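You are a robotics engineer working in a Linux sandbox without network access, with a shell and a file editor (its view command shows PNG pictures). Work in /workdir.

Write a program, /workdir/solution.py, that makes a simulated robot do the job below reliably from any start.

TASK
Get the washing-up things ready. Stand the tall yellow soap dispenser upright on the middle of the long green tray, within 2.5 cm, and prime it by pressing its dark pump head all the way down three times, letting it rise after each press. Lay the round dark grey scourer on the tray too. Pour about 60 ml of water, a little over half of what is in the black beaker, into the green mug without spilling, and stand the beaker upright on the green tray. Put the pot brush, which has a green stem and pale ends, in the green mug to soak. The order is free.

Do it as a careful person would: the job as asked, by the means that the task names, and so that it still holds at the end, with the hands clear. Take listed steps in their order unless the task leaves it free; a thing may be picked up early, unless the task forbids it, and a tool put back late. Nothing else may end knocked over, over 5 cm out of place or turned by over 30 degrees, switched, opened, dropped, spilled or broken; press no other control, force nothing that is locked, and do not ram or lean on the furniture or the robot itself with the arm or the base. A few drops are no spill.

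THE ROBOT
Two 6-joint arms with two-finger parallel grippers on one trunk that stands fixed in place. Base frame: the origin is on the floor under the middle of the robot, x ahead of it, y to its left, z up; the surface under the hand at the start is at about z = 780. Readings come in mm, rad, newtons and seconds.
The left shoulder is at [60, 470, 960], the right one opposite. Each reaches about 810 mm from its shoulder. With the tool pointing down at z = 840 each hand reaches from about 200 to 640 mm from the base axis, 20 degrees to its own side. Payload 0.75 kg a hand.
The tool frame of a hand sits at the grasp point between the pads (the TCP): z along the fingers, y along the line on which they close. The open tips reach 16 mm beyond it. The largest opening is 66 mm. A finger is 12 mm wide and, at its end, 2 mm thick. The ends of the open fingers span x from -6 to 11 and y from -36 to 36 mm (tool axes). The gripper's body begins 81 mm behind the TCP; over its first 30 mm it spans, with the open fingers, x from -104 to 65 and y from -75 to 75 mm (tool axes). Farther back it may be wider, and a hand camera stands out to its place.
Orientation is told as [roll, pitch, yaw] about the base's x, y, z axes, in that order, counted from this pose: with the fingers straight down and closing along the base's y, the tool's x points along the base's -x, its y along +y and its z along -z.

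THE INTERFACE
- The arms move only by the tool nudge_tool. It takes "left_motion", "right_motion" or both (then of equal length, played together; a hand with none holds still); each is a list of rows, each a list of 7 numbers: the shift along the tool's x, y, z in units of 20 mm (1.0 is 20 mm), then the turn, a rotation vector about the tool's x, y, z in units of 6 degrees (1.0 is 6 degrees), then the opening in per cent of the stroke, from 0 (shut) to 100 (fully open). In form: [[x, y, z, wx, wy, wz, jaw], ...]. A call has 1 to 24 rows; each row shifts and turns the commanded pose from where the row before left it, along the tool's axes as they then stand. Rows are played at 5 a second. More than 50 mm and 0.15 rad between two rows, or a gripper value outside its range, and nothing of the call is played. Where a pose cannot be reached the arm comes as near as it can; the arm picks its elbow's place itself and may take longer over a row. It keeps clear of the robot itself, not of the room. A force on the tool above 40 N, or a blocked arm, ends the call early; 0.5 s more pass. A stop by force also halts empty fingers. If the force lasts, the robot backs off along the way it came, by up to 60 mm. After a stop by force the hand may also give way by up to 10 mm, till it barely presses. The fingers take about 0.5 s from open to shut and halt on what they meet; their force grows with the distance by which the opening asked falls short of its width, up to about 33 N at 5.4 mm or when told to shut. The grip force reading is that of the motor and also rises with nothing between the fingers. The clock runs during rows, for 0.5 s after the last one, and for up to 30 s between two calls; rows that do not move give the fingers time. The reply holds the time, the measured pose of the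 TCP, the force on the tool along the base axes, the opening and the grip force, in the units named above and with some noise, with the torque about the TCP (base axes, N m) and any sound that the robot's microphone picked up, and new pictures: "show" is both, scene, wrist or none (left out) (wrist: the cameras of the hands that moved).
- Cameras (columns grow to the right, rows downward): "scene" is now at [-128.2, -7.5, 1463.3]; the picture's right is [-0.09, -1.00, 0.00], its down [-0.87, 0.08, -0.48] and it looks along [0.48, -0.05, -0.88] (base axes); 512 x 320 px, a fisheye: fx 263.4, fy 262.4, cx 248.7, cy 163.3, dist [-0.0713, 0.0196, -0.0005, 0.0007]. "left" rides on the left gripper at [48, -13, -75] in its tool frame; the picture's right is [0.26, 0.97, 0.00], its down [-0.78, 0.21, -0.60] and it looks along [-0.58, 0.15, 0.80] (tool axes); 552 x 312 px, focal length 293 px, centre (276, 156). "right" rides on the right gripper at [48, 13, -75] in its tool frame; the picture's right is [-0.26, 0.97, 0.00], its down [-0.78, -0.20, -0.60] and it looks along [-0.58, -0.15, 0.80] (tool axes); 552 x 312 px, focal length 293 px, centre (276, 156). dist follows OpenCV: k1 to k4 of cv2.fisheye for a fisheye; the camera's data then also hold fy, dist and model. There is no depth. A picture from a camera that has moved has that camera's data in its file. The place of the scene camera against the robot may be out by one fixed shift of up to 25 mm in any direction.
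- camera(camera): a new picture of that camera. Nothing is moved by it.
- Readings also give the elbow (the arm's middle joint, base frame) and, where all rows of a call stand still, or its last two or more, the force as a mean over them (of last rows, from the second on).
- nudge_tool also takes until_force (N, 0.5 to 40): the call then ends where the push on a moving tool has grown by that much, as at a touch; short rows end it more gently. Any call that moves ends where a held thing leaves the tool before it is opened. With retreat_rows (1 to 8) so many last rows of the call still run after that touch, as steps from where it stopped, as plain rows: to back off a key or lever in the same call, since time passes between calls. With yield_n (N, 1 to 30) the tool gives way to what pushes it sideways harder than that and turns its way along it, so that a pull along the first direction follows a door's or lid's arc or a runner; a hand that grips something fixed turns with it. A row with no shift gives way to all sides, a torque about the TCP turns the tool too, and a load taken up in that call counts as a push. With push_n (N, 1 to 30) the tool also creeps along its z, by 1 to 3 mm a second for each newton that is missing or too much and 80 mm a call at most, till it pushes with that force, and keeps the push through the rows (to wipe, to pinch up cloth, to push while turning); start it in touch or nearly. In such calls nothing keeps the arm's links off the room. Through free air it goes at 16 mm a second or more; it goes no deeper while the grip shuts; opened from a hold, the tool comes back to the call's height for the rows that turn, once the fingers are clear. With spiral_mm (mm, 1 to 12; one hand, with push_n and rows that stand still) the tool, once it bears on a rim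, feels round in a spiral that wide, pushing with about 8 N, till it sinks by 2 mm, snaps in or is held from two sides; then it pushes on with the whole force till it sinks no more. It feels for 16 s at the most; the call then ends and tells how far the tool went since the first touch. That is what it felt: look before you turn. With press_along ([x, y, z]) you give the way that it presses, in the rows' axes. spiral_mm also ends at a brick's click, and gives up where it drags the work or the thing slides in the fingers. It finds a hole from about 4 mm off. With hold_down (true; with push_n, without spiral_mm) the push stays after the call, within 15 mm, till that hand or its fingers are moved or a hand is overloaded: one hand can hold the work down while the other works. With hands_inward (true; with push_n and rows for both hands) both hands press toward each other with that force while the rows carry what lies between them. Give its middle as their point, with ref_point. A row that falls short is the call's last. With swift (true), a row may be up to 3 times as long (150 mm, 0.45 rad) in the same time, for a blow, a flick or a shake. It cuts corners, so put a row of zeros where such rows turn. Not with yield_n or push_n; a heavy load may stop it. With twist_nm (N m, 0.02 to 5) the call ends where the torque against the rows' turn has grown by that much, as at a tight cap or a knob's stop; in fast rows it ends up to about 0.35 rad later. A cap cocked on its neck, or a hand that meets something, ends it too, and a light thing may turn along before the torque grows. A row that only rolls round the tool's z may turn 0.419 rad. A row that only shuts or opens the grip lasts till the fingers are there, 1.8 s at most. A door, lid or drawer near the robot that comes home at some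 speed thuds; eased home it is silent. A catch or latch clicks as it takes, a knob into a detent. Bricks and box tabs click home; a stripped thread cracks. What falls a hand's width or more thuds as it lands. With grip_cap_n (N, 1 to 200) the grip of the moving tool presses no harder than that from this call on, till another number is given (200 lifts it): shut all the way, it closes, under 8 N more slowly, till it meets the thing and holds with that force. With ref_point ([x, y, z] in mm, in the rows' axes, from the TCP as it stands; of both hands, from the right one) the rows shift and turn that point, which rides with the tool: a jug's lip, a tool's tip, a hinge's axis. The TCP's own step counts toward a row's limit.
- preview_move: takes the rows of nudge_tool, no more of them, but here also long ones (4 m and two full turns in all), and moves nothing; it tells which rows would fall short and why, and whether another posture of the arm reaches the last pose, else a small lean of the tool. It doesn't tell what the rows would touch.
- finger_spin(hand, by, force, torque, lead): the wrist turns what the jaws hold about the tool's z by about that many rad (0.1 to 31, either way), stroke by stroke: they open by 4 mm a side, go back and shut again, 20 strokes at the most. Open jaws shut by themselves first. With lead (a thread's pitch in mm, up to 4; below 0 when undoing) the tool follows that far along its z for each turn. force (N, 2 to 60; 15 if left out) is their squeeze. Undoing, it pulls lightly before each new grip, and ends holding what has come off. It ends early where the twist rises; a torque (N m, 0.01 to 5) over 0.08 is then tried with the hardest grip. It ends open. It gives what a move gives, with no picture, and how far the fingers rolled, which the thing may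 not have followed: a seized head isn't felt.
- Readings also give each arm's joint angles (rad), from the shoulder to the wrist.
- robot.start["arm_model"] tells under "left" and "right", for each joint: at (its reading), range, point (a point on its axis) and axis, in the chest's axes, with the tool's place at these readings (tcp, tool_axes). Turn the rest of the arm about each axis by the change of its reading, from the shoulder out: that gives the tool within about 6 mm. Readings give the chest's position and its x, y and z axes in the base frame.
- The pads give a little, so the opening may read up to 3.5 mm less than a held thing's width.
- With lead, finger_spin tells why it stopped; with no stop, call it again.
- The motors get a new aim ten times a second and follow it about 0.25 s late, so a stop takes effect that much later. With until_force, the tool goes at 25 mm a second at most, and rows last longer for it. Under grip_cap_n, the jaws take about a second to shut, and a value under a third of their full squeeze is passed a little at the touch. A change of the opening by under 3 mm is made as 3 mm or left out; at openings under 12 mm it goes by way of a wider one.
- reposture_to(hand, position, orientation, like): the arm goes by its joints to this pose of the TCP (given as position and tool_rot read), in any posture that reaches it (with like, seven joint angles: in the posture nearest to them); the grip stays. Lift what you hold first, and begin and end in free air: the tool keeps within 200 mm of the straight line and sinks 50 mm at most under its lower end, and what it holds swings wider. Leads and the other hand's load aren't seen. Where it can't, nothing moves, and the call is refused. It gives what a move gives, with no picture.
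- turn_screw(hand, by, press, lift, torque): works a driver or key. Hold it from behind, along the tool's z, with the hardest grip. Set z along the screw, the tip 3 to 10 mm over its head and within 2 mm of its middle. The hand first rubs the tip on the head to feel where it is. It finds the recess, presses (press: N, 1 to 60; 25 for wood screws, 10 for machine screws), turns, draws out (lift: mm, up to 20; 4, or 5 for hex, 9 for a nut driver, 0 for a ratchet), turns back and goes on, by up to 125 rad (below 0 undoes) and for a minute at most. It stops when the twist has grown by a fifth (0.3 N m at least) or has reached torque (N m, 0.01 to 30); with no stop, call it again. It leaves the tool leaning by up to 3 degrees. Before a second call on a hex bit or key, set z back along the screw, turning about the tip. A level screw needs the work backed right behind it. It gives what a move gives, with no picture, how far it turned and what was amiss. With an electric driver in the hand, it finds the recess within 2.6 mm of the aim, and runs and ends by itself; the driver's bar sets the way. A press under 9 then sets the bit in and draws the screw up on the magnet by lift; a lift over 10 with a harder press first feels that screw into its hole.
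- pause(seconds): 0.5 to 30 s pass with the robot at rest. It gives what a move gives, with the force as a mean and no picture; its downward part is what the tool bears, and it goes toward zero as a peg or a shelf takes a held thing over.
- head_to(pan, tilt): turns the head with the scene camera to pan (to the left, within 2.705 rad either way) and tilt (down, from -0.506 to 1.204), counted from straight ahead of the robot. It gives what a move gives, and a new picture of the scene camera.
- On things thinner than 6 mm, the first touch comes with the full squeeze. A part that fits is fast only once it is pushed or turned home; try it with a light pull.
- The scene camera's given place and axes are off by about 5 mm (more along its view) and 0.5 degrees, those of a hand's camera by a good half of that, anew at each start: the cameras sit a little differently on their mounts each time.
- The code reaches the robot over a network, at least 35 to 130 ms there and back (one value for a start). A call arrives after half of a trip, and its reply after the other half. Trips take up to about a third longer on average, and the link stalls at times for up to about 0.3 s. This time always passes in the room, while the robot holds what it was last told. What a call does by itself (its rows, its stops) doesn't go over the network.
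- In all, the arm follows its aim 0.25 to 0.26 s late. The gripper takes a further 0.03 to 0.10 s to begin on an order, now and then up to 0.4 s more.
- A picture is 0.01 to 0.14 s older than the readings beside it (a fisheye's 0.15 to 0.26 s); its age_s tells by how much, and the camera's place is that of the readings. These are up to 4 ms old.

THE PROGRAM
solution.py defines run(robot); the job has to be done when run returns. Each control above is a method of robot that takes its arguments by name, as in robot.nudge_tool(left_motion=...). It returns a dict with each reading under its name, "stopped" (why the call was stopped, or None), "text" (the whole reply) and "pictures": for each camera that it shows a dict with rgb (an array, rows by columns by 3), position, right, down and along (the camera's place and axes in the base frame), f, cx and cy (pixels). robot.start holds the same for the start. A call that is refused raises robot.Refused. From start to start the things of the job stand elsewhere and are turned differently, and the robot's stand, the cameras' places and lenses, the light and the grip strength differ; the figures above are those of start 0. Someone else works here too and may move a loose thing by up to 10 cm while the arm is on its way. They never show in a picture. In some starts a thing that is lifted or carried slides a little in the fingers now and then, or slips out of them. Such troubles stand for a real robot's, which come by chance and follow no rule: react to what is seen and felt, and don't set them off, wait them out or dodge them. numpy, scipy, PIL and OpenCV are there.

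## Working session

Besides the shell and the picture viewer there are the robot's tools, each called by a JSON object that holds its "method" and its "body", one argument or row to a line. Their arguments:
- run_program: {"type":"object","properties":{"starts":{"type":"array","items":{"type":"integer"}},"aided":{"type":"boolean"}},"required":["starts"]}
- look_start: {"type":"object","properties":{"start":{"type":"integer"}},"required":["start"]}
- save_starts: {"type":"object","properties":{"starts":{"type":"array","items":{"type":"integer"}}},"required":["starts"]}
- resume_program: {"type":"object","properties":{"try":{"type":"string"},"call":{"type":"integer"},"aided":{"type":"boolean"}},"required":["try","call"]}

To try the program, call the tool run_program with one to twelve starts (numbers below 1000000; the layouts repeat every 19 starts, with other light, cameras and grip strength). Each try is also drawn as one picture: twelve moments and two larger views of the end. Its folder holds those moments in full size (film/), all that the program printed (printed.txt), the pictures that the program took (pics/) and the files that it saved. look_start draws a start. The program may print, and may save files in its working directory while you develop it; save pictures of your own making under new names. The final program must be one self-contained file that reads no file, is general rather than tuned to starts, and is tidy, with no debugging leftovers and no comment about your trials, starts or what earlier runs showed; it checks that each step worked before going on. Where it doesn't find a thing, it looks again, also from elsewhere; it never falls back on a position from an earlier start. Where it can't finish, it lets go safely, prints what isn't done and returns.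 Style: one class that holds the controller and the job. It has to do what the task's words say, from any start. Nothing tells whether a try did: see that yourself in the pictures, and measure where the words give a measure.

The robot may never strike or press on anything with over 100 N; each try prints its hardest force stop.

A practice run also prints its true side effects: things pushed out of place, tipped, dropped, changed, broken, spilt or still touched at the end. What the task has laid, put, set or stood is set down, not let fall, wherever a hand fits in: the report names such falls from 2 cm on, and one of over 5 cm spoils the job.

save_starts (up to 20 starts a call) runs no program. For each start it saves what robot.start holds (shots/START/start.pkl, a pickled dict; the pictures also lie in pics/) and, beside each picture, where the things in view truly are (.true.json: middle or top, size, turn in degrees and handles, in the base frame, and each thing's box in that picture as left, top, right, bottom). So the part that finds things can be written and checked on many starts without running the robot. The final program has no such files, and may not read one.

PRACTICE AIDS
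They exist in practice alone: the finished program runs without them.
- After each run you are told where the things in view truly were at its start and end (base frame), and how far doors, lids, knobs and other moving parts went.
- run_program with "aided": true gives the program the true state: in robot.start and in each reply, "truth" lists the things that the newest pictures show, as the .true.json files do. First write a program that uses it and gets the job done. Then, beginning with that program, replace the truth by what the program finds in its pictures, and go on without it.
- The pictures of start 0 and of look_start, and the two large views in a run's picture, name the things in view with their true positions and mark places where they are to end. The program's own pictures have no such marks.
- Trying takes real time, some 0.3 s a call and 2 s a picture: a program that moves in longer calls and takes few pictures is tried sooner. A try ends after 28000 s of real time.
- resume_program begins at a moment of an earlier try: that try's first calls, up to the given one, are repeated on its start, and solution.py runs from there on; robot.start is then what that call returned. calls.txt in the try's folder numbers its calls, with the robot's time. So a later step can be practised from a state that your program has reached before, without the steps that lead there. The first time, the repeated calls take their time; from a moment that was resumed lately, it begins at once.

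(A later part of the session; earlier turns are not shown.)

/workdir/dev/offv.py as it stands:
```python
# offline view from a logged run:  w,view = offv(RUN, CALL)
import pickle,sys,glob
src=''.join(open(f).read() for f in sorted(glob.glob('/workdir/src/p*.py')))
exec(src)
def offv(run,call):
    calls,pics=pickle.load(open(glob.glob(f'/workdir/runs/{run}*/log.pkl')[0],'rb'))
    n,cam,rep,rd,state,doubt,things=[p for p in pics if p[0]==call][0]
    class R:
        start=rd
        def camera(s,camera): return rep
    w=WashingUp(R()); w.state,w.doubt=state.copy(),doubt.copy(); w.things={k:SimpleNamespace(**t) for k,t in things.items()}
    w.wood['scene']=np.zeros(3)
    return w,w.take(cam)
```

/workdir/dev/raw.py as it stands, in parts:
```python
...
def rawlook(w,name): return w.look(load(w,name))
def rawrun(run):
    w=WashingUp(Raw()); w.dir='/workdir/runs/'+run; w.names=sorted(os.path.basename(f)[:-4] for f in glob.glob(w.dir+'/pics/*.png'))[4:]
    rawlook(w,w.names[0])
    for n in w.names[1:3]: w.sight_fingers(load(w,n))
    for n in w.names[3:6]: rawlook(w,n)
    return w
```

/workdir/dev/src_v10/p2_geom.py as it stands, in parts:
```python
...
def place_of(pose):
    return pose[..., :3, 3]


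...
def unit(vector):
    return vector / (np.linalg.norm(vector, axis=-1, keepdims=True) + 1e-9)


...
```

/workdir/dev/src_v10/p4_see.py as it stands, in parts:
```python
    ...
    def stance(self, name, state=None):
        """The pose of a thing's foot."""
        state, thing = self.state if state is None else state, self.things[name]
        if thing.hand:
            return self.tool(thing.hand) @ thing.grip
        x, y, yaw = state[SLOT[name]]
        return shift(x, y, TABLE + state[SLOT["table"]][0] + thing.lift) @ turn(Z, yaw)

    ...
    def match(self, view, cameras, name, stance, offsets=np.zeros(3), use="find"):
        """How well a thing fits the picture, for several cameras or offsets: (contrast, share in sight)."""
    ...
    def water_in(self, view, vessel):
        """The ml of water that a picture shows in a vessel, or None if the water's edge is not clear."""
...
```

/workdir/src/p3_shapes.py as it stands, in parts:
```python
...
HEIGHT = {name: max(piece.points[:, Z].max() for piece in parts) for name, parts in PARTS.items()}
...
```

View /workdir/runs/079_start515/film.png

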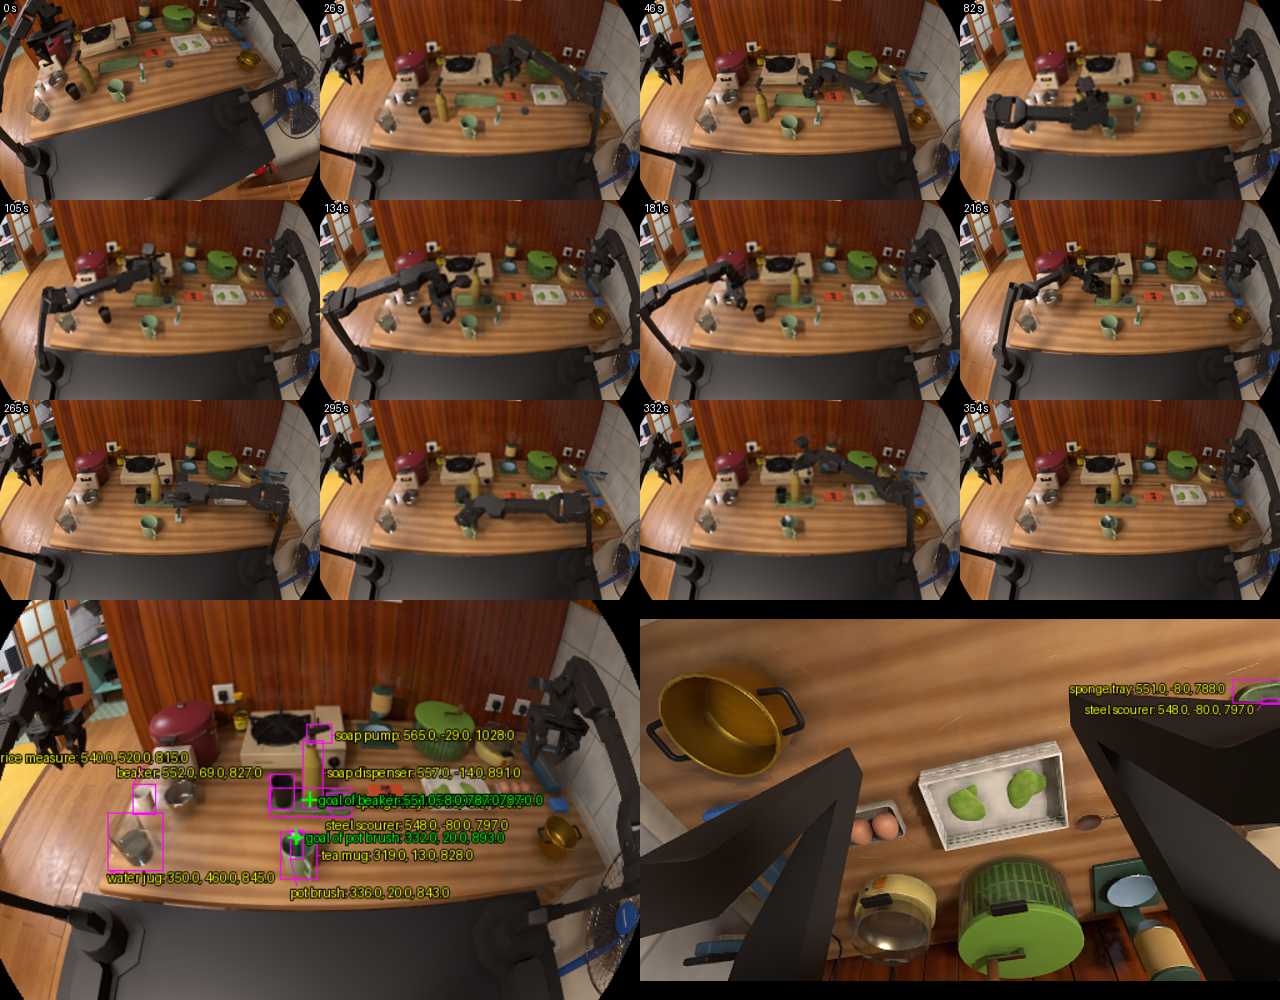

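```bash
cd /workdir; cat dev/ends.py; cat dev/left.py; cat dev/raw.py; cat runs/079_start515/calls.txt | sed -n 1,130p | cut -c1-160
```

```text
import cv2,glob,sys,numpy as np
ims=[]
for r in sys.argv[1:]:
    r=r.replace('_','_start') if 'start' not in r else r
    f=sorted(glob.glob(f'/workdir/runs/{r}/film/*.png'))[-1]; im=cv2.imread(f); h,w=im.shape[:2]
    c=im[int(h*.39):int(h*.65),int(w*.35):int(w*.62)]; c=cv2.resize(c,(420,253),interpolation=cv2.INTER_CUBIC); cv2.putText(c,r,(3,14),0,.5,(255,255,0)); ims.append(c)
while len(ims)%3: ims.append(0*ims[0])
cv2.imwrite('/workdir/m0.png',np.vstack([np.hstack(ims[i:i+3]) for i in range(0,len(ims),3)]))
"""poured amount by the beaker's rest vs the mug gauge: left.py GLOB.."""
import re
exec(open('/workdir/dev/offv.py').read())
out=[]
for d in sorted(sum([glob.glob('/workdir/runs/'+g) for g in sys.argv[1:]],[])):
    calls,pics=pickle.load(open(d+'/log.pkl','rb')); L=open(d+'/log.txt').read()
    b=re.findall(r'(\d+) water beaker ([\d.]+)',L); m=re.findall(r'(\d+) water mug ([\d.]+)',L)
    if len(m)!=1: continue
    n0=int(m[0][0])-4; rest=[]; mugs=[]; bn=int(re.findall(r'(\d+) PICK_UP brush',L)[0])
    for n,cam,rep,rd,state,doubt,things in pics:
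        if n<n0 or cam=='scene': continue
        class R:
            start=rd
            def camera(s,camera): return rep
        w=WashingUp(R()); w.state,w.doubt=state.copy(),doubt.copy(); w.things={k:SimpleNamespace(**t) for k,t in things.items()}; w.wood['scene']=np.zeros(3)
        v=w.take(cam)
        for name,lst in(('beaker',rest),('mug',mugs)):
            if w.things[name].hand or name=='mug' and n>bn: continue
            e=place_of(v.eye)-place_of(w.stance(name))-[0,0,HEIGHT[name]]
            if unit(e)[2]>(.72 if name=='beaker' else .8) and np.linalg.norm(e)<400 and w.match(v,v.eye,name,w.stance(name))[1]>.6:
                x=w.water_in(v,name)
                if x: lst.append(x)
    print(d.split('/')[-1],'full',b[-1][1],'mug',np.round(mugs,1),'by rest',np.round(float(b[-1][1])-np.array(rest),1))
# views from the raw pictures of any run (no log needed): w=rawrun(RUN); v=rawlook(w,'113_left')
import sys,glob,json,os
exec(''.join(open(f).read() for f in sorted(glob.glob('/workdir/src/p*.py'))))
from PIL import Image
def mount(h):
    s=SIDE[h]; m=shift([48,-13*s,-75]); u,_,v=np.linalg.svd(np.column_stack([[.26*s,.97,0],[-.78,.205*s,-.6],[-.58,.15*s,.8]])); m[:3,:3]=u@v; return m
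class Raw:
    start={}
    def camera(s,camera): return {'pictures':{camera:s.pic}}
def setarm(w,h,tool):
    w.readings={**w.readings,h+'_joint angles':np.insert(inverse(h,tool),2,0),h+'_position':place_of(tool),h+'_width':66,h+'_tool_rot':Rotation.from_matrix((tool@turn(Y,np.pi))[:3,:3]).as_euler('xyz')}
def load(w,name):
    f=f'{w.dir}/pics/{name}'; p=json.load(open(f+'.json')); p['rgb']=np.array(Image.open(f+'.png').convert('RGB')); w.robot.pic=p; cam=name.split('_')[1]
    for h in HANDS: setarm(w,h,aimed([290,470*SIDE[h],TABLE+400],0,np.pi/2))
    if cam in HANDS:
        g=shift(p['position']); u,_,v=np.linalg.svd(np.column_stack([p['right'],p['down'],p['along']])); g[:3,:3]=u@v; setarm(w,cam,g@np.linalg.inv(mount(cam)))
    return cam
def rawlook(w,name): return w.look(load(w,name))
def rawrun(run):
    w=WashingUp(Raw()); w.dir='/workdir/runs/'+run; w.names=sorted(os.path.basename(f)[:-4] for f in glob.glob(w.dir+'/pics/*.png'))[4:]
    rawlook(w,w.names[0])
    for n in w.names[1:3]: w.sight_fingers(load(w,n))
    for n in w.names[3:6]: rawlook(w,n)
    return w
1 1.9 s reposture_to
2 2.8 s reposture_to
3 4.1 s head_to
4 4.2 s camera
5 5.4 s camera
6 5.7 s camera
7 9.2 s nudge_tool
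8 9.2 s camera
9 13.0 s nudge_tool
10 16.9 s nudge_tool
11 16.9 s camera
12 21.3 s nudge_tool
13 21.4 s camera
14 26.3 s nudge_tool
15 26.4 s camera
16 29.3 s nudge_tool
17 29.4 s camera
18 32.1 s nudge_tool
19 32.2 s camera
20 32.6 s camera
21 34.6 s nudge_tool
22 34.7 s camera
23 36.9 s nudge_tool
24 38.3 s nudge_tool
25 40.1 s nudge_tool
26 40.2 s camera
27 43.2 s nudge_tool
28 45.6 s nudge_tool
29 45.7 s camera
30 47.6 s nudge_tool
31 48.4 s nudge_tool
32 49.2 s nudge_tool
33 50.0 s nudge_tool
34 50.8 s nudge_tool
35 51.6 s nudge_tool
36 52.4 s nudge_tool
37 53.2 s nudge_tool
38 54.0 s nudge_tool
39 54.8 s nudge_tool
40 55.7 s nudge_tool
41 56.5 s nudge_tool
42 58.8 s nudge_tool
43 61.4 s nudge_tool
44 66.3 s nudge_tool
45 68.3 s nudge_tool
46 68.4 s camera
47 73.6 s nudge_tool
48 73.7 s camera
49 76.5 s nudge_tool
50 76.6 s camera
51 81.5 s nudge_tool
52 81.6 s camera
53 81.9 s camera
54 83.8 s nudge_tool
55 83.8 s camera
56 86.3 s nudge_tool
57 87.7 s nudge_tool
58 89.5 s nudge_tool
59 90.7 s nudge_tool
60 90.8 s camera
61 91.2 s camera
62 94.1 s nudge_tool
63 96.5 s nudge_tool
64 96.6 s camera
65 100.6 s nudge_tool
66 100.7 s camera
67 104.6 s nudge_tool
68 104.7 s camera
69 105.0 s camera
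70 107.1 s nudge_tool
71 107.9 s nudge_tool
72 108.7 s nudge_tool
73 109.5 s nudge_tool
74 110.3 s nudge_tool
75 111.1 s nudge_tool
76 111.9 s nudge_tool
77 112.7 s nudge_tool
78 113.5 s nudge_tool
79 114.3 s nudge_tool
80 115.1 s nudge_tool
81 115.9 s nudge_tool
82 117.3 s nudge_tool
83 119.9 s nudge_tool
84 123.4 s nudge_tool
85 126.8 s nudge_tool
86 126.9 s camera
87 131.2 s nudge_tool
88 131.3 s camera
89 133.8 s nudge_tool
90 133.9 s camera
91 136.7 s nudge_tool
92 136.8 s camera
93 141.5 s nudge_tool
94 141.6 s camera
95 142.0 s camera
96 144.1 s nudge_tool
97 145.1 s nudge_tool
98 145.2 s camera
99 147.4 s nudge_tool
100 148.8 s nudge_tool
101 150.6 s nudge_tool
102 150.7 s camera
103 153.8 s nudge_tool
104 154.6 s nudge_tool
105 155.4 s nudge_tool
106 156.2 s nudge_tool
107 157.0 s nudge_tool
108 157.8 s nudge_tool
109 158.6 s nudge_tool
110 159.4 s nudge_tool
111 160.2 s nudge_tool
112 161.6 s nudge_tool
113 164.2 s nudge_tool
114 167.3 s nudge_tool
115 170.3 s nudge_tool
116 170.4 s camera
117 174.4 s nudge_tool
118 174.5 s camera
119 177.5 s nudge_tool
120 177.6 s camera
121 180.6 s nudge_tool
122 180.7 s camera
123 185.2 s nudge_tool
124 185.3 s camera
125 185.8 s camera
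126 187.6 s nudge_tool
127 188.6 s nudge_tool
128 189.6 s nudge_tool
129 189.7 s camera
130 192.0 s nudge_tool
```

```bash
cd /workdir; export OMP_NUM_THREADS=1 OPENBLAS_NUM_THREADS=1; python dev/ends.py 079_514 079_515 079_516 079_517 079_518 079_519 079_520 079_521 079_522 079_523; sed -n 130,175p runs/079_start515/calls.txt; ls runs/079_start515/pics/*.png | xargs -n1 basename | tr '\n' ' '; grep -n "def " solution.py | sed -n 28,140p
```

```text
130 192.0 s nudge_tool
131 193.4 s nudge_tool
132 195.2 s nudge_tool
133 195.3 s camera
134 198.8 s nudge_tool
135 198.9 s camera
136 201.5 s nudge_tool
137 203.5 s nudge_tool
138 205.5 s nudge_tool
139 205.6 s camera
140 206.0 s preview_move
141 208.4 s nudge_tool
142 211.2 s nudge_tool
143 213.9 s nudge_tool
144 216.3 s nudge_tool
145 216.4 s camera
146 218.4 s nudge_tool
147 219.2 s nudge_tool
148 220.0 s nudge_tool
149 220.8 s nudge_tool
150 221.6 s nudge_tool
151 222.4 s nudge_tool
152 223.2 s nudge_tool
153 224.0 s nudge_tool
154 224.8 s nudge_tool
155 225.6 s nudge_tool
156 226.4 s nudge_tool
157 228.7 s nudge_tool
158 231.2 s nudge_tool
159 236.2 s nudge_tool
160 236.3 s camera
161 241.3 s nudge_tool
162 241.4 s camera
163 246.5 s nudge_tool
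164 250.6 s nudge_tool
165 250.7 s camera
166 253.1 s nudge_tool
167 253.2 s camera
168 256.7 s nudge_tool
169 256.8 s camera
170 257.2 s camera
171 259.1 s nudge_tool
172 259.2 s camera
173 261.9 s nudge_tool
174 263.5 s nudge_tool
175 265.3 s nudge_tool
000_left.png 000_right.png 000_scene.png 003_scene.png 004_scene.png 005_left.png 006_right.png 008_left.png 013_right.png 015_scene.png 017_right.png 020_right.png 023_scene.png 024_right.png 026_right.png 031_scene.png 035_scene.png 055_scene.png 058_left.png 060_left.png 063_scene.png 064_left.png 066_left.png 072_scene.png 073_left.png 077_scene.png 079_right.png 082_scene.png 083_left.png 103_scene.png 105_left.png 108_left.png 110_left.png 113_scene.png 114_left.png 117_left.png 122_scene.png 138_scene.png 140_left.png 142_left.png 145_left.png 147_scene.png 148_left.png 152_left.png 157_scene.png 159_scene.png 163_scene.png 169_scene.png 185_scene.png 187_right.png 191_right.png 193_right.png 195_scene.png 196_right.png 198_right.png 202_scene.png 203_right.png 206_scene.png 208_left.png 210_scene.png 211_right.png 231_scene.png 233_right.png 236_scene.png 273_scene.png 347:def beyond_rim(tray, points):
353:def dripping(tray, stances):
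359:def nearness(gap):
364:def project(view, camera, points):
376:def pick(image, pixels):
383:def profile(image, pixels, normals, offsets):
393:def hull_of(camera, points):
403:def rim_points(camera, corners, spacing):
418:def within(camera, corners, points):
438:    def __init__(self, robot):
458:    def balls(self, hand, joints, load=False):
476:    def table_top(self):
479:    def stance(self, name, state=None):
487:    def forget(self, key, spread):
493:    def camera_pose(self, view, state):
499:    def camera_slopes(self, view, state):
504:    def take(self, camera):
530:    def sight_fingers(self, hand):
547:    def cover(self, view, state):
575:    def in_sight(self, view, name, pixels, depth):
581:    def outline(self, view, camera, name, stance, use, count):
599:    def match(self, view, cameras, name, stance, offsets=np.zeros(3), use="find"):
619:    def search(self, view, camera, name, stance, reach, step, turns=(0,), use="find"):
632:    def hunt(self, view, camera, name, middles, reach, use="find"):
644:    def align(self, view):
662:    def standing(self):
665:    def known(self):
668:    def rename(self, name, shape):
673:    def settle(self, name, stance, spread):
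684:    def rests_on(self, base, point, margin=0):
690:    def track(self, view, camera, name):
692:        def more_than_a_head(stance):
710:    def discover(self, view, camera, name):
726:    def watch_grip(self, hand, views):
743:    def vote_on_turn(self, view, guess, name):
757:    def find_edges(self, view, colour, pixels, normals, reach):
772:    def edge_equations(self, view, guess, name, slopes, reach):
800:    def fit_outlines(self, view, guess, names):
815:    def carve(self, view):
827:    def mark_glass(self, view):
835:    def look(self, camera):
868:    def water_in(self, view, vessel):
891:    def joints(self, hand):
895:    def joint_errors(self, hand):
898:    def pose_at(self, hand, joints):
902:    def misreading(self, hand, joints, errors):
906:    def read_pose(self, hand):
910:    def tool(self, hand):
913:    def solve(self, hand, poses):
919:    def follow(self, hand, poses):
926:    def commands_for(self, hand, start, path):
937:    def by_turns(self, hand, path):
952:    def rows_for(self, hand, commands, swift=False):
963:    def in_reach(self, hand, commands):
968:    def send(self, hand, commands, **options):
982:    def glide(self, hand, path, pace, free=True):
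1007:    def miss(self, hand, pose):
1010:    def move_to(self, hand, pose, pace, free=False):
1018:    def home_in(self, hand, pose, within):
1027:    def sink(self, hand, step, reach):
1037:    def set_jaw(self, hand, width):
1044:    def rest_joints(self, hand):
1047:    def assume(self, hand, joints):
1057:    def layout(self):
1061:    def held_by(self, hand):
1064:    def clutter_gap(self, points):
1074:    def arm_gap(self, hand, points):
1081:    def crowding(self, centres, reaches, layout):
1093:    def risk(self, hand, joints, layout, slack=0.0, load=False):
1105:    def rate(self, hand, poses, layout):
1116:    def stops_at(self, hand, name, holds, point, layout, azimuths=None):
1130:    def stops_to_pour(self, hand, holds, layout):
1145:    def choose(self, chain, joints=None, pairing=0):
1147:        def change(before, after):
1158:    def plan_move(self, name, goal, layout, pour, hands=HANDS):
1179:    def plan_press(self, layout, hands=HANDS):
1196:    def has_room(self, name, layout, spots, radius):
1202:    def free_spots(self, name, layout):
1210:    def viewpoint(self, hand, point, distance):
1229:    def route(self, hand, goal):
1268:    def goal_of(self, name, layout, side):
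1275:    def plan_order(self, todo, layout, side, known):
1289:    def plan_relay(self, name, goal, layout, pour):
1301:    def check_hold(self, hand):
1314:    def travel(self, hand, goal):
1323:    def park(self, hand):
1330:    def inspect(self, hands, point, distance):
1339:    def middle_of(self, name):
1342:    def examine(self, hand, name, distance):
1350:    def confirm(self, names, busy):
1365:    def aim(self, plan):
1373:    def pick_up(self, plan):
1397:    def hold_of(self, hand):
1402:    def hover(self, hand, bases, stops_for):
1418:    def put_down(self, hand, goal):
1430:    def lower(self, hand):
1452:    def let_go(self, hand, duck=0):
1461:    def set_aside(self, hand):
1475:    def pour(self, hand, in_beaker):
1501:    def bring(self, plan, goal):
1519:    def deliver(self, plan, goal):
1527:    def press(self, hand, touch):
1541:    def prime(self):
1559:    def must_pour(self):
1562:    def in_place(self, name):
1572:    def undone(self):
1581:    def seek(self, name):
1593:    def take_stock(self):
1603:    def gauge_mug(self):
1614:    def next_step(self):
1636:    def clear_hands(self):
1649:    def get_ready(self):
1662:    def give_up(self):
```

View /workdir/m0.png

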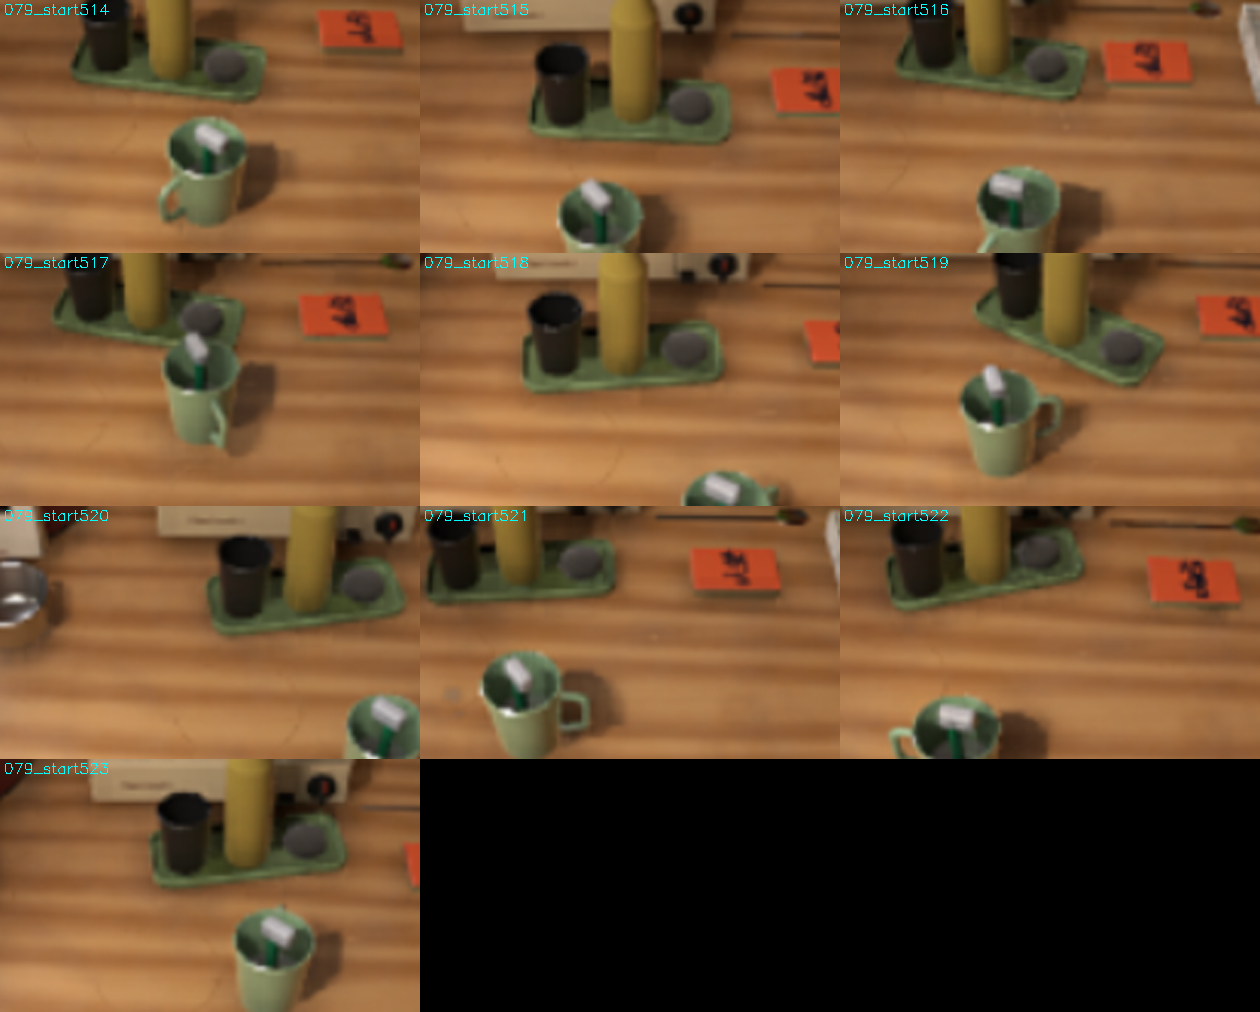

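```bash
cd /workdir; export OMP_NUM_THREADS=1 OPENBLAS_NUM_THREADS=1; sed -n 835,890p solution.py; sed -n 1475,1526p solution.py; sed -n 1556,1694p solution.py
```

```text
    def look(self, camera):
        """Take a picture and learn from it; the view's "seen" names the things that it showed."""
        self.state[SLOT["picture"]] = 0
        self.forget("picture", np.multiply(DOUBT["picture"], 0.3 if camera == "scene" else 1))
        drift = np.zeros(len(self.state))
        if camera in HANDS:
            arm = self.arms[camera]
            drift[SLOT[camera + " joints"]] = 0.15 * DEG * min(1, np.linalg.norm(self.joints(camera) - arm.seen_from))
            arm.seen_from = self.joints(camera)
        for name, thing in self.things.items():
            drift[SLOT[name]] = (0.3 + thing.stir) * np.array([1, 1, DEG / 3])
            thing.stir /= 2
        self.doubt += np.diag(drift ** 2)
        view = self.take(camera)
        guess, view.seen = self.align(view), []
        known = self.known()
        for name in known + [name for name, thing in self.things.items() if name not in known and not thing.hand]:
            self.cover(view, guess)
            eye = self.camera_pose(view, guess)
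            name, stance = (name, self.track(view, eye, name)) if name in known else self.discover(view, eye, name)
            if stance is not None:
                view.seen.append(name)
                guess[SLOT[name]] = *place_of(stance)[:2], self.state[SLOT[name]][2]
                if any("turn" in piece.use for piece in PARTS[name]):
                    self.vote_on_turn(view, guess, name)
        if view.seen:
            self.cover(view, guess)
            self.fit_outlines(view, guess, view.seen)
            view.eye = self.camera_pose(view, self.state)
            self.cover(view, self.state)
            self.carve(view)
        return view

    def water_in(self, view, vessel):
        """The ml of water that a picture shows in a vessel, or None if the water's edge is not clear."""
        camera = np.linalg.inv(self.stance(vessel)) @ view.eye
        eye, rim = place_of(camera), HEIGHT[vessel]
        angles = np.arctan2(-eye[Y], -eye[X]) + np.linspace(-1, 1, 31)
        ring = np.column_stack([np.cos(angles), np.sin(angles), 0 * angles])
        shade = view.shades @ np.float32(WATER_SHADE[vessel])
        levels, steps = np.arange(FLOOR, rim - 10, 0.25), []
        for level in levels:
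            points = ring * inner_radius(vessel, level) + [0, 0, level]
            pixels, depth = project(view, camera, points)
            through = points + (eye - points) * (rim - level) / (eye[Z] - level)
            visible = self.in_sight(view, vessel, pixels, depth) & (np.hypot(*through.T[:2]) < INSIDE[vessel][1] - 3)
            across = profile(shade, pixels, unit(project(view, camera, points + ring)[0] - pixels), np.array([-1, 1]))
            steps.append(np.clip(across[:, 0] - across[:, 1], -0.2, 0.8)[visible].sum() / max(visible.sum(), 15))
        steps = np.array(steps)
        peak = (steps > 0.7 * steps.max()) & (np.abs(levels - levels[steps.argmax()]) < 6)
        if steps.max() < 0.1:
            return None
        return volume(vessel, np.average(levels[peak], weights=steps[peak] - 0.7 * steps.max()))

    # Moving

    def pour(self, hand, in_beaker):
        """Tip the held beaker over the mug, briskly so that the water does not cling, and right it again."""
        stops, option = self.hover(hand, ["mug"], lambda: self.stops_to_pour(
            hand, self.hold_of(hand)[None], self.layout()))
        mug, heading = place_of(self.stance("mug")), stops.headings[option]
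        hold = turn(Z, -stops.sides[option]) @ self.hold_of(hand)
        upright = beside(mug, heading, HEIGHT["mug"]) @ hold
        low = brim_tilt(in_beaker) - 9 * DEG
        high = brim_tilt(in_beaker - PORTION + self.in_mug) + POUR_LEAD
        down, up = np.arange(high, low, -POUR_RATES[0])[::-1], np.r_[np.arange(high, low, -POUR_RATES[1]), low]
        self.move_to(hand, upright, 12, free=True)
        try:
            self.home_in(hand, pouring(mug, heading, low, POUR_GAP) @ hold, 2.5)
            self.look("scene")
            if np.linalg.norm(place_of(self.stance("mug")) - mug) > 10:
                raise Setback("the beaker's lip is not over the mug")
            gaps = POUR_GAP + np.r_[np.zeros(len(down)), 6 * (up < high)]
            path = self.follow(hand, pouring(mug, heading, np.r_[down, up], gaps) @ hold)
            commands = self.commands_for(hand, self.joints(hand), path)
            if not self.in_reach(hand, commands):
                raise Setback("the pour is out of reach")
            self.pours, self.in_mug, self.gauged = self.pours + 1, PORTION, False
            self.send(hand, commands, swift=True)
        finally:
            self.move_to(hand, upright, 12)

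    def bring(self, plan, goal):
        """Move a thing to goal(), and pour from it on the way if that is the plan."""
        hand, name = plan.hand, plan.name
        if name not in BRUSHES:
            self.inspect([hand], goal() + [0, 0, 30], 360)
        if name in BRUSHES or plan.pour:
            self.examine(hand, "mug", 320)
        view = self.examine(hand, name, 270)
        in_beaker = self.water_in(view, name) if plan.pour else 0
        plan = self.plan_move(name, goal(), self.layout(), plan.pour, [hand])
        if plan.cost > HOPELESS or in_beaker is None:
            raise Setback(f"the {name} cannot be taken as planned")
        self.arms[hand].goal = goal
        self.pick_up(plan)
        if plan.pour:
            self.pour(hand, in_beaker)
        self.put_down(hand, goal)

    def deliver(self, plan, goal):
        """Bring a thing to goal(), or first to a handier spot on the table if the direct move is a poor one."""
        if plan.cost > max(RELAY_COST):
            cost, first, spot = self.plan_relay(plan.name, goal(), self.layout(), plan.pour)
            if cost < plan.cost:
                return self.bring(first, lambda: spot)
        self.bring(plan, goal)


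    # The job

    def must_pour(self):
        return self.in_mug < PORTION - 12 and self.pours < 3

    def in_place(self, name):
        """Whether a thing stands where it belongs; one that has fallen onto the tray is to be set down anew."""
        base = "mug" if name == "brush" else "tray"
        if name == "fallen brush" or {name, base} - set(self.known()) or self.things[name].dropped and base == "tray":
            return False
        point = place_of(self.stance(name))
        if name == "dispenser":
            return np.linalg.norm((point - place_of(self.stance(base)))[:2]) < 18
        return self.rests_on(base, point, 24)

    def undone(self):
        """What is left of the job, in words."""
        jobs = [f"the {name} is not in its place" for name in self.things if name in GRASPS and not self.in_place(name)]
        if abs(self.in_mug - PORTION) > 12:
            jobs.append(f"the mug holds about {self.in_mug:.0f} ml")
        if self.presses < PRESSES:
            jobs.append(f"the pump has been pressed {self.presses} times")
        return jobs

    def seek(self, name):
        """Look for a thing with the hands' cameras: where it was, and then all over the table."""
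        thing = self.things[name]
        points = [self.middle_of(name)] * thing.found + [np.array([440, y, TABLE]) for y in (0, 200, -200, 380, -400)]
        for number, point in enumerate(points):
            view = self.inspect(HANDS, point, 450 if number else 330)
            self.park(view.camera)
            if any(self.things[seen] is thing for seen in view.seen):
                return
            thing.doubtful = thing.found
        self.failures[name] += 2

    def take_stock(self):
        """With both arms out of the way, see where everything is and how much water the mug holds."""
        view = self.look("scene")
        for name in list(self.things):
            if name in self.things and name not in view.seen and self.failures[name] < MOST_FAILURES:
                self.seek(name)
        self.mark_glass(view)
        if not self.gauged and "mug" in self.known():
            self.gauge_mug()

    def gauge_mug(self):
        """Measure the water in the mug; if its edge shows from none of three places, trust the pour."""
        for distance in (240, 300, 200):
            view = self.inspect(HANDS, self.middle_of("mug"), distance)
            self.park(view.camera)
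            water = self.water_in(view, "mug")
            if water is not None:
                self.in_mug = water
                break
        self.gauged = True

    def next_step(self):
        """Do the next piece of the job; tell whether there was one."""
        layout, known = self.layout(), self.known()
        wanted = [name for name in self.things if name in GRASPS and self.failures[name] < MOST_FAILURES
                  and (not self.in_place(name) or name == "beaker" and self.must_pour())]
        watered = not self.must_pour() or "beaker" in known or "beaker" not in wanted
        todo = frozenset(name for name in wanted if {name, "tray"} <= set(known) and (name not in BRUSHES or watered)
                         and ("mug" in known or name not in BRUSHES and (name != "beaker" or not self.must_pour())))
        if todo:
            taken = [side for side in (1, -1) for name in ("beaker", "scourer") if self.in_place(name)
                     and np.linalg.norm(place_of(layout[name]) - self.goal_of(name, layout, side)) < TRAY_END]
            (_, plan), side = min(((self.plan_order(todo, layout, side, {}), side) for side in taken[:1] or (1, -1)),
                                  key=lambda choice: choice[0][0])
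            self.task = plan.name
            self.deliver(plan, lambda: self.goal_of(plan.name, self.layout(), side))
        elif self.presses < PRESSES and self.in_place("dispenser") and self.failures["pump"] < MOST_FAILURES:
            self.task = "pump"
            self.prime()
        else:
            return bool(wanted) and max(self.failures["tray"], self.failures["mug"]) < MOST_FAILURES
        return True

    def clear_hands(self):
        """Stand down whatever is held, a hanging thing if possible at its goal, and bring both arms to rest."""
        for hand in HANDS:
            if self.held_by(hand) in HANGING and self.arms[hand].goal and self.failures[self.task] <= 3:
                self.watch_grip(hand, [self.look("scene")])
                self.put_down(hand, self.arms[hand].goal)
            elif self.held_by(hand):
                self.set_aside(hand)
            elif self.arms[hand].release:
                self.let_go(hand)
        for hand in HANDS:
            self.park(hand)

    def get_ready(self):
        """Rest the arms, turn the head to the table, and let all three cameras see it."""
        for hand in HANDS:
            self.assume(hand, self.rest_joints(hand))
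        self.readings = self.robot.head_to(pan=0.0, tilt=HEAD_TILT)
        self.look("scene")
        self.ready = True
        for hand in HANDS:
            self.sight_fingers(hand)
        for hand in HANDS:
            self.inspect([hand], np.array([460, 70 * SIDE[hand], TABLE + 20]), 470)
            self.park(hand)

    def give_up(self):
        """Leave off safely: lower what is still held where it is, and draw the arms back."""
        for hand in HANDS if self.ready else ():
            with contextlib.suppress(Setback, self.robot.Refused):
                if self.held_by(hand):
                    self.lower(hand)
                elif self.arms[hand].release:
                    self.let_go(hand)
                self.park(hand)

    def run(self):
        """Look, do one piece of the job, and look again, till all is done or nothing more can be."""
        for _ in range(MOST_ROUNDS):
            try:
                if not self.ready:
                    self.get_ready()
                self.clear_hands()
                self.take_stock()
                if not self.next_step():
                    break
            except (Setback, self.robot.Refused, ValueError) as setback:
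                self.failures[self.task] += 1
                print(f"Trying again: {setback}.")
        else:
            self.give_up()
        if self.undone():
            print(f"Not done: {'; '.join(self.undone())}.")
        else:
            print(f"All is done; the mug holds about {self.in_mug:.0f} ml.")


def run(robot):
    WashingUp(robot).run()
```

```bash
cd /workdir; export OMP_NUM_THREADS=1 OPENBLAS_NUM_THREADS=1; cat > dev/rawleft.py <<'EOF'
# beaker and mug readings from the raw hand pictures of plain runs: rawleft.py RUN..
exec(open('/workdir/dev/raw.py').read())
for run in sys.argv[1:]:
    w=rawrun(run); out=[]
    for n in w.names[6:]:
        cam=n.split('_')[1]
        try:
            if cam=='scene':
                v=rawlook(w,n); continue
            v=rawlook(w,n)
        except Exception as e:
            continue
        for name in ('beaker','mug'):
            if name not in v.seen: continue
            e=place_of(v.eye)-place_of(w.stance(name))-[0,0,HEIGHT[name]]
            if unit(e)[2]>(.72 if name=='beaker' else .8) and 150<np.linalg.norm(e)<400 and w.match(v,v.eye,name,w.stance(name))[1]>.6:
                x=w.water_in(v,name)
                if x: out.append(f"{n[:3]}:{name[0]}{x:.0f}")
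    print(run,' '.join(out),flush=True)
EOF
(python dev/rawleft.py 079_start51{4,5,6,7,8} > /tmp/a.txt 2>&1 &  python dev/rawleft.py 079_start519 079_start52{0,1,2,3} > /tmp/b.txt 2>&1; wait); cat /tmp/a.txt /tmp/b.txt
```

```text
079_start514 068:b112 071:b113 122:m61 201:b56
079_start515 060:b113 110:b112 145:b110 187:m68 191:m70
079_start516 022:b113 088:m62
079_start517 069:b113 121:m64 170:m63
079_start518 112:b113 166:m66
079_start519 023:b112
079_start520 062:b111 123:m63 208:b53 248:b53
079_start521 113:b113 116:b112
079_start522 114:b112 162:m64 203:b52
079_start523 109:b112 164:m61
```

View /workdir/runs/079_start517/film.png

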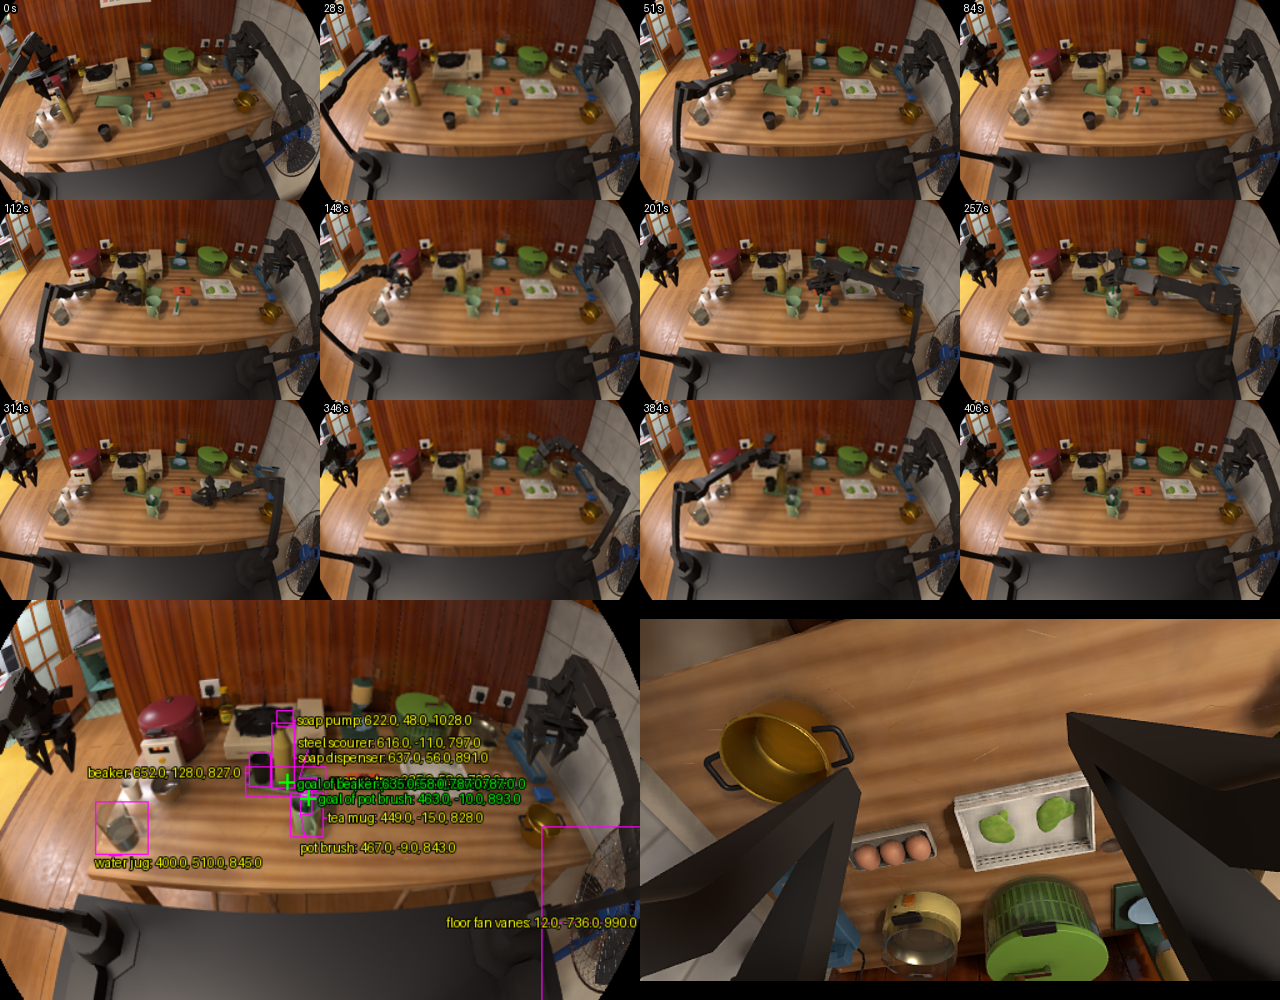

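```bash
cd /workdir; cat runs/079_start517/printed.txt; ls runs/079_start517/pics/*.png | xargs -n1 basename | tr '\n' ' '; echo; sed -n 1007,1036p solution.py; sed -n 1365,1474p solution.py
```

```text
Trying again: the right hand cannot get to its goal.
All is done; the mug holds about 64 ml.
000_left.png 000_right.png 000_scene.png 003_scene.png 004_scene.png 005_left.png 006_right.png 009_left.png 013_right.png 015_scene.png 017_left.png 020_left.png 024_scene.png 025_left.png 027_left.png 032_scene.png 033_left.png 037_scene.png 039_right.png 042_scene.png 043_left.png 062_scene.png 064_left.png 067_left.png 069_left.png 073_scene.png 074_left.png 076_left.png 081_scene.png 083_scene.png 088_scene.png 096_scene.png 115_scene.png 117_right.png 121_right.png 123_right.png 126_scene.png 127_right.png 129_right.png 133_scene.png 134_right.png 137_scene.png 139_left.png 141_scene.png 142_right.png 145_scene.png 147_left.png 149_scene.png 150_right.png 168_scene.png 170_right.png 172_right.png 174_scene.png 175_right.png 177_right.png 181_scene.png 182_right.png 185_scene.png 187_left.png 189_scene.png 190_right.png 210_scene.png 212_right.png 214_right.png 217_scene.png 218_right.png 220_right.png 224_scene.png 227_scene.png 229_left.png 231_scene.png 249_scene.png 251_left.png 255_scene.png 293_scene.png 
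    def miss(self, hand, pose):
        return np.linalg.norm(place_of(self.tool(hand) - pose))

    def move_to(self, hand, pose, pace, free=False):
        """Move straight to a pose; a stop on the way gets another go, and more as long as the tool gains ground."""
        left = np.inf
        while not self.glide(hand, self.follow(hand, between(self.tool(hand), pose)), pace, free):
            before, left = left, self.miss(hand, pose)
            if left > before - 3:
                raise Setback(f"the {hand} hand is held up")

    def home_in(self, hand, pose, within):
        """In free air, go on correcting till the tool is that near to a pose, or at length twice that."""
        for allowed in np.linspace(within, 2 * within, 5):
            if self.miss(hand, pose) < allowed:
                return
            self.move_to(hand, pose, 10, free=True)
        if self.miss(hand, pose) > max(2 * within, 7):
            raise Setback(f"the {hand} hand does not get to its goal")

    def sink(self, hand, step, reach):
        """Lower the aim step by step; after each, yield how far the tool has sunk, lags, and just went."""
        start, aim, sunk = self.tool(hand), self.joints(hand), 0.0
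        for depth in np.arange(step, reach, step):
            path = inverse(hand, shift(0, 0, [-depth]) @ start) - self.joint_errors(hand)
            if not np.all(np.abs(path - aim) < 0.5) or not self.send(hand, self.commands_for(hand, aim, path)):
                return
            aim, before, sunk = path[-1], sunk, place_of(start - self.tool(hand))[Z]
            yield sunk, depth - sunk, sunk - before

    def aim(self, plan):
        """The planned grasp, corrected by what the hand's camera shows now."""
        seen = plan.name in self.look(plan.hand).seen
        moved = place_of(self.stance(plan.name)) - plan.origin
        if not seen or np.linalg.norm(moved) > 15:
            raise Setback(f"the {plan.name} is no longer where it was")
        return shift(moved) @ plan.grasp

    def pick_up(self, plan):
        """Take hold of a thing and lift it."""
        hand, name, arm, manner = plan.hand, plan.name, self.arms[plan.hand], GRASPS[plan.name]
        self.travel(hand, plan.ready)
        self.look("scene")
        self.home_in(hand, self.aim(plan) @ shift(0, 0, min(manner.short, 0) - 34), 1.5)
        grasp = self.aim(plan)
        arm.release, arm.bare_trim = OPENING, arm.trim
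        self.move_to(hand, grasp, 7)
        if self.miss(hand, grasp) > 8 or not manner.widths[0] < self.set_jaw(hand, 0) < manner.widths[1]:
            self.things[name].stir = STIR
            raise Setback(f"the {name} is not between the fingers")
        arm.width = self.readings[hand + "_width"]
        arm.release, grip = arm.width + manner.release, np.linalg.inv(self.tool(hand)) @ self.stance(name)
        if plan.righting:
            lay_flat = arm.width > np.mean(manner.widths)
            name, grip = self.rename(name, "brush"), grip @ LYING @ turn(Z, np.pi / 2 * lay_flat)
        off_centre = transform(grip, np.array([[0, 0, GRASPS[name].height]]))[0, Y]
        self.things[name].hand, self.things[name].grip = hand, shift(0, -off_centre, 0) @ grip
        self.home_in(hand, shift(0, 0, CARRY_HEIGHT) @ self.tool(hand), 8)
        view = self.look("scene")
        if name in HANGING:
            self.watch_grip(hand, [view])

    def hold_of(self, hand):
        """The tool's pose on what it holds, in a frame at the foot whose x is the tool's azimuth."""
        hold = np.linalg.inv(self.things[self.held_by(hand)].grip)
        return turn(Z, np.arctan2(hold[X, Y], hold[Y, Y])) @ hold

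    def hover(self, hand, bases, stops_for):
        """Carry what is held to the best of some stops, again if their bases have moved: (stops, option)."""
        for _ in range(4):
            stops, before = stops_for(), self.layout()
            cost, _, option = self.choose([stops], self.joints(hand))
            if cost > HOPELESS:
                self.arms[hand].goal = None
                raise Setback(f"the {hand} hand cannot get to its goal")
            self.travel(hand, stops.joints[0, option, 0])
            self.confirm(bases, hand)
            stops = stops_for()
            if stops.cost[0, option] < cost + 5 and all(
                    np.linalg.norm(place_of(self.stance(base) - before[base])) < 8 for base in bases):
                return stops, option
        raise Setback("things do not stay in their places")

    def put_down(self, hand, goal):
        """Carry what is held to goal() and stand it there."""
        name = self.held_by(hand)
        bases = [base for base in ("mug", "tray") if base in self.known() and self.rests_on(base, goal())]
        stops, option = self.hover(hand, bases, lambda: self.stops_at(
            hand, name, self.hold_of(hand)[None], goal(), self.layout()))
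        standing = stops.poses[0, option, 1]
        height = max([place_of(self.tool(hand) - standing)[Z]] + [HEIGHT[base] + 7 for base in bases])
        self.home_in(hand, shift(0, 0, height) @ standing, GRASPS[name].leeway)
        self.move_to(hand, shift(0, 0, min(height, 28)) @ standing, 8)
        self.lower(hand)

    def lower(self, hand):
        """Lower what is held till it stands, and let go."""
        name, arm = self.held_by(hand), self.arms[hand]
        commands, stalls, height = [arm.command], 0, place_of(self.stance(name))[Z] - self.table_top()
        foot = height
        for sunk, lag, went in self.sink(hand, 4, height + SLIDE + 28):
            commands.append(arm.command)
            stalls, foot = stalls + 1 if went < 1.6 else 0, height - sunk
            if place_of(self.tool(hand) @ shift(TIP))[Z] < self.table_top() + 5:
                break
            if (stalls >= 2 or foot < -5) and lag > (8 if foot < FLOOR + 7 else 26):
                self.send(hand, [commands[-max(stalls, 2) - 1]])
                break
        else:
            self.check_hold(hand)
            if foot > FLOOR:
                raise Setback(f"the {name} has not come to stand")
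        self.settle(name, self.stance(name), 4)
        self.things[name].dropped = False
        above_neck = place_of(self.tool(hand) - self.stance(name))[Z] - GRASPS[name].height
        self.let_go(hand, above_neck if name == "dispenser" and above_neck > 8 else 0)

    def let_go(self, hand, duck=0):
        """Open the fingers, lower them by duck if a nozzle might catch on them, and draw them back."""
        arm = self.arms[hand]
        self.set_jaw(hand, arm.release)
        arm.release, arm.trim = None, arm.bare_trim
        if duck:
            self.move_to(hand, shift(0, 0, -duck) @ self.tool(hand), 6)
        self.move_to(hand, self.tool(hand) @ shift(0, 0, -STAND_OFF), 9)

    def set_aside(self, hand):
        """Stand what is held on the table: right where it is if there is room, else on a free spot."""
        name, layout = self.held_by(hand), self.layout()
        stance = self.stance(name)
        below = np.r_[place_of(stance)[:2], self.table_top()]
        lowered = self.solve(hand, shift(below - place_of(stance)) @ self.tool(hand))
        if (stance[Z, Z] > 0.99 and self.has_room(name, layout, below[None], 40)[0]
                and not np.isnan(lowered).any() and self.risk(hand, lowered, layout) < 6):
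            return self.lower(hand)
        spots = self.free_spots(name, layout)
        costs = [self.choose([self.stops_at(hand, name, self.hold_of(hand)[None], spot, layout)], self.joints(hand))[0]
                 + np.linalg.norm(spot - below) / 200 for spot in spots]
        self.put_down(hand, lambda: spots[np.argmin(costs)])
```

```bash
cd /workdir; python - <<'EOF'
import cv2,numpy as np
d='runs/079_start517/pics/'
ims=[]
for n in ['133_scene','137_scene','141_scene','145_scene','149_scene','168_scene','181_scene','189_scene']:
    im=cv2.imread(d+n+'.png'); c=im[90:200,200:350]; c=cv2.resize(c,(320,235),interpolation=cv2.INTER_CUBIC); cv2.putText(c,n,(3,14),0,.5,(255,255,0)); ims.append(c)
for n in ['134_right','139_left','147_left','187_left']:
    im=cv2.imread(d+n+'.png'); c=cv2.resize(im,(320,181)); c=np.vstack([c,np.zeros((54,320,3),np.uint8)]); cv2.putText(c,n,(3,14),0,.5,(255,255,0)); ims.append(c)
cv2.imwrite('m1.png',np.vstack([np.hstack(ims[i:i+4]) for i in range(0,12,4)]))
EOF
```

```text
(no output)
```

View /workdir/m1.png

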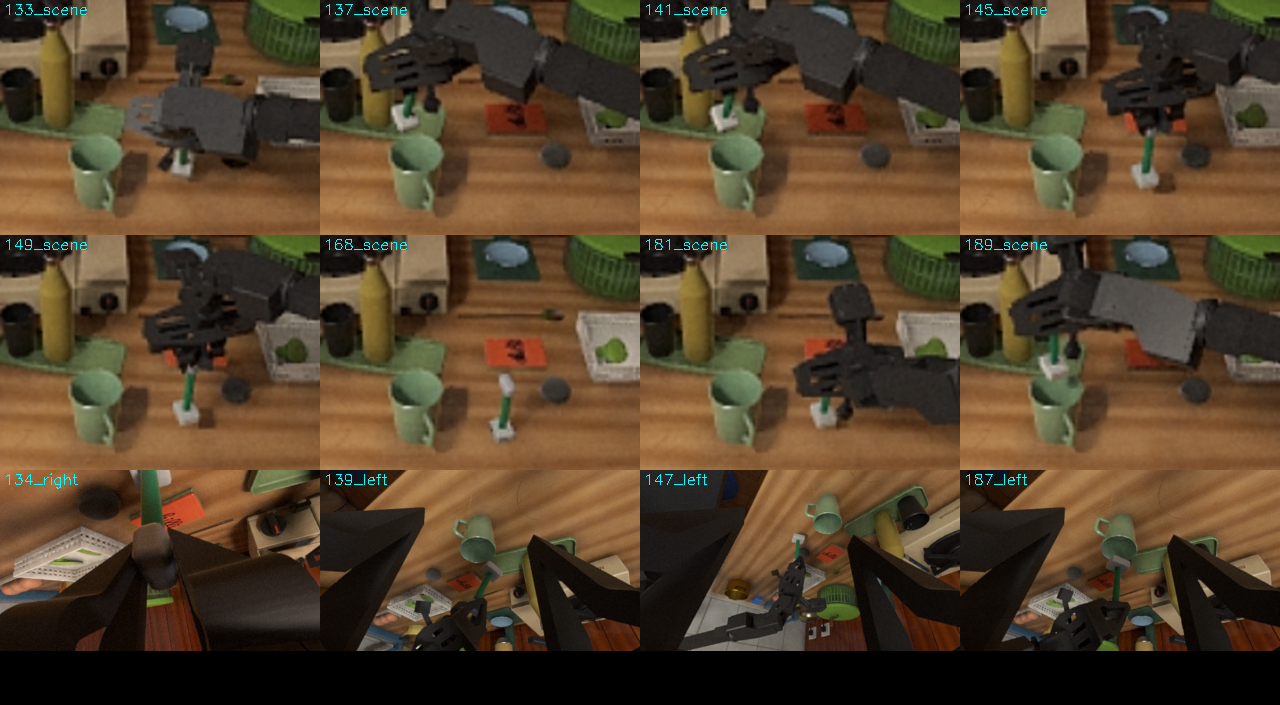

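```bash
cd /workdir; cmp solution.py runs/079_start523/solution.py && cmp solution.py runs/078_start409/solution.py && echo "same file as both batches"; python -c "import ast;ast.parse(open('solution.py').read())" && echo parses
```

```text
same file as both batches
parses
```

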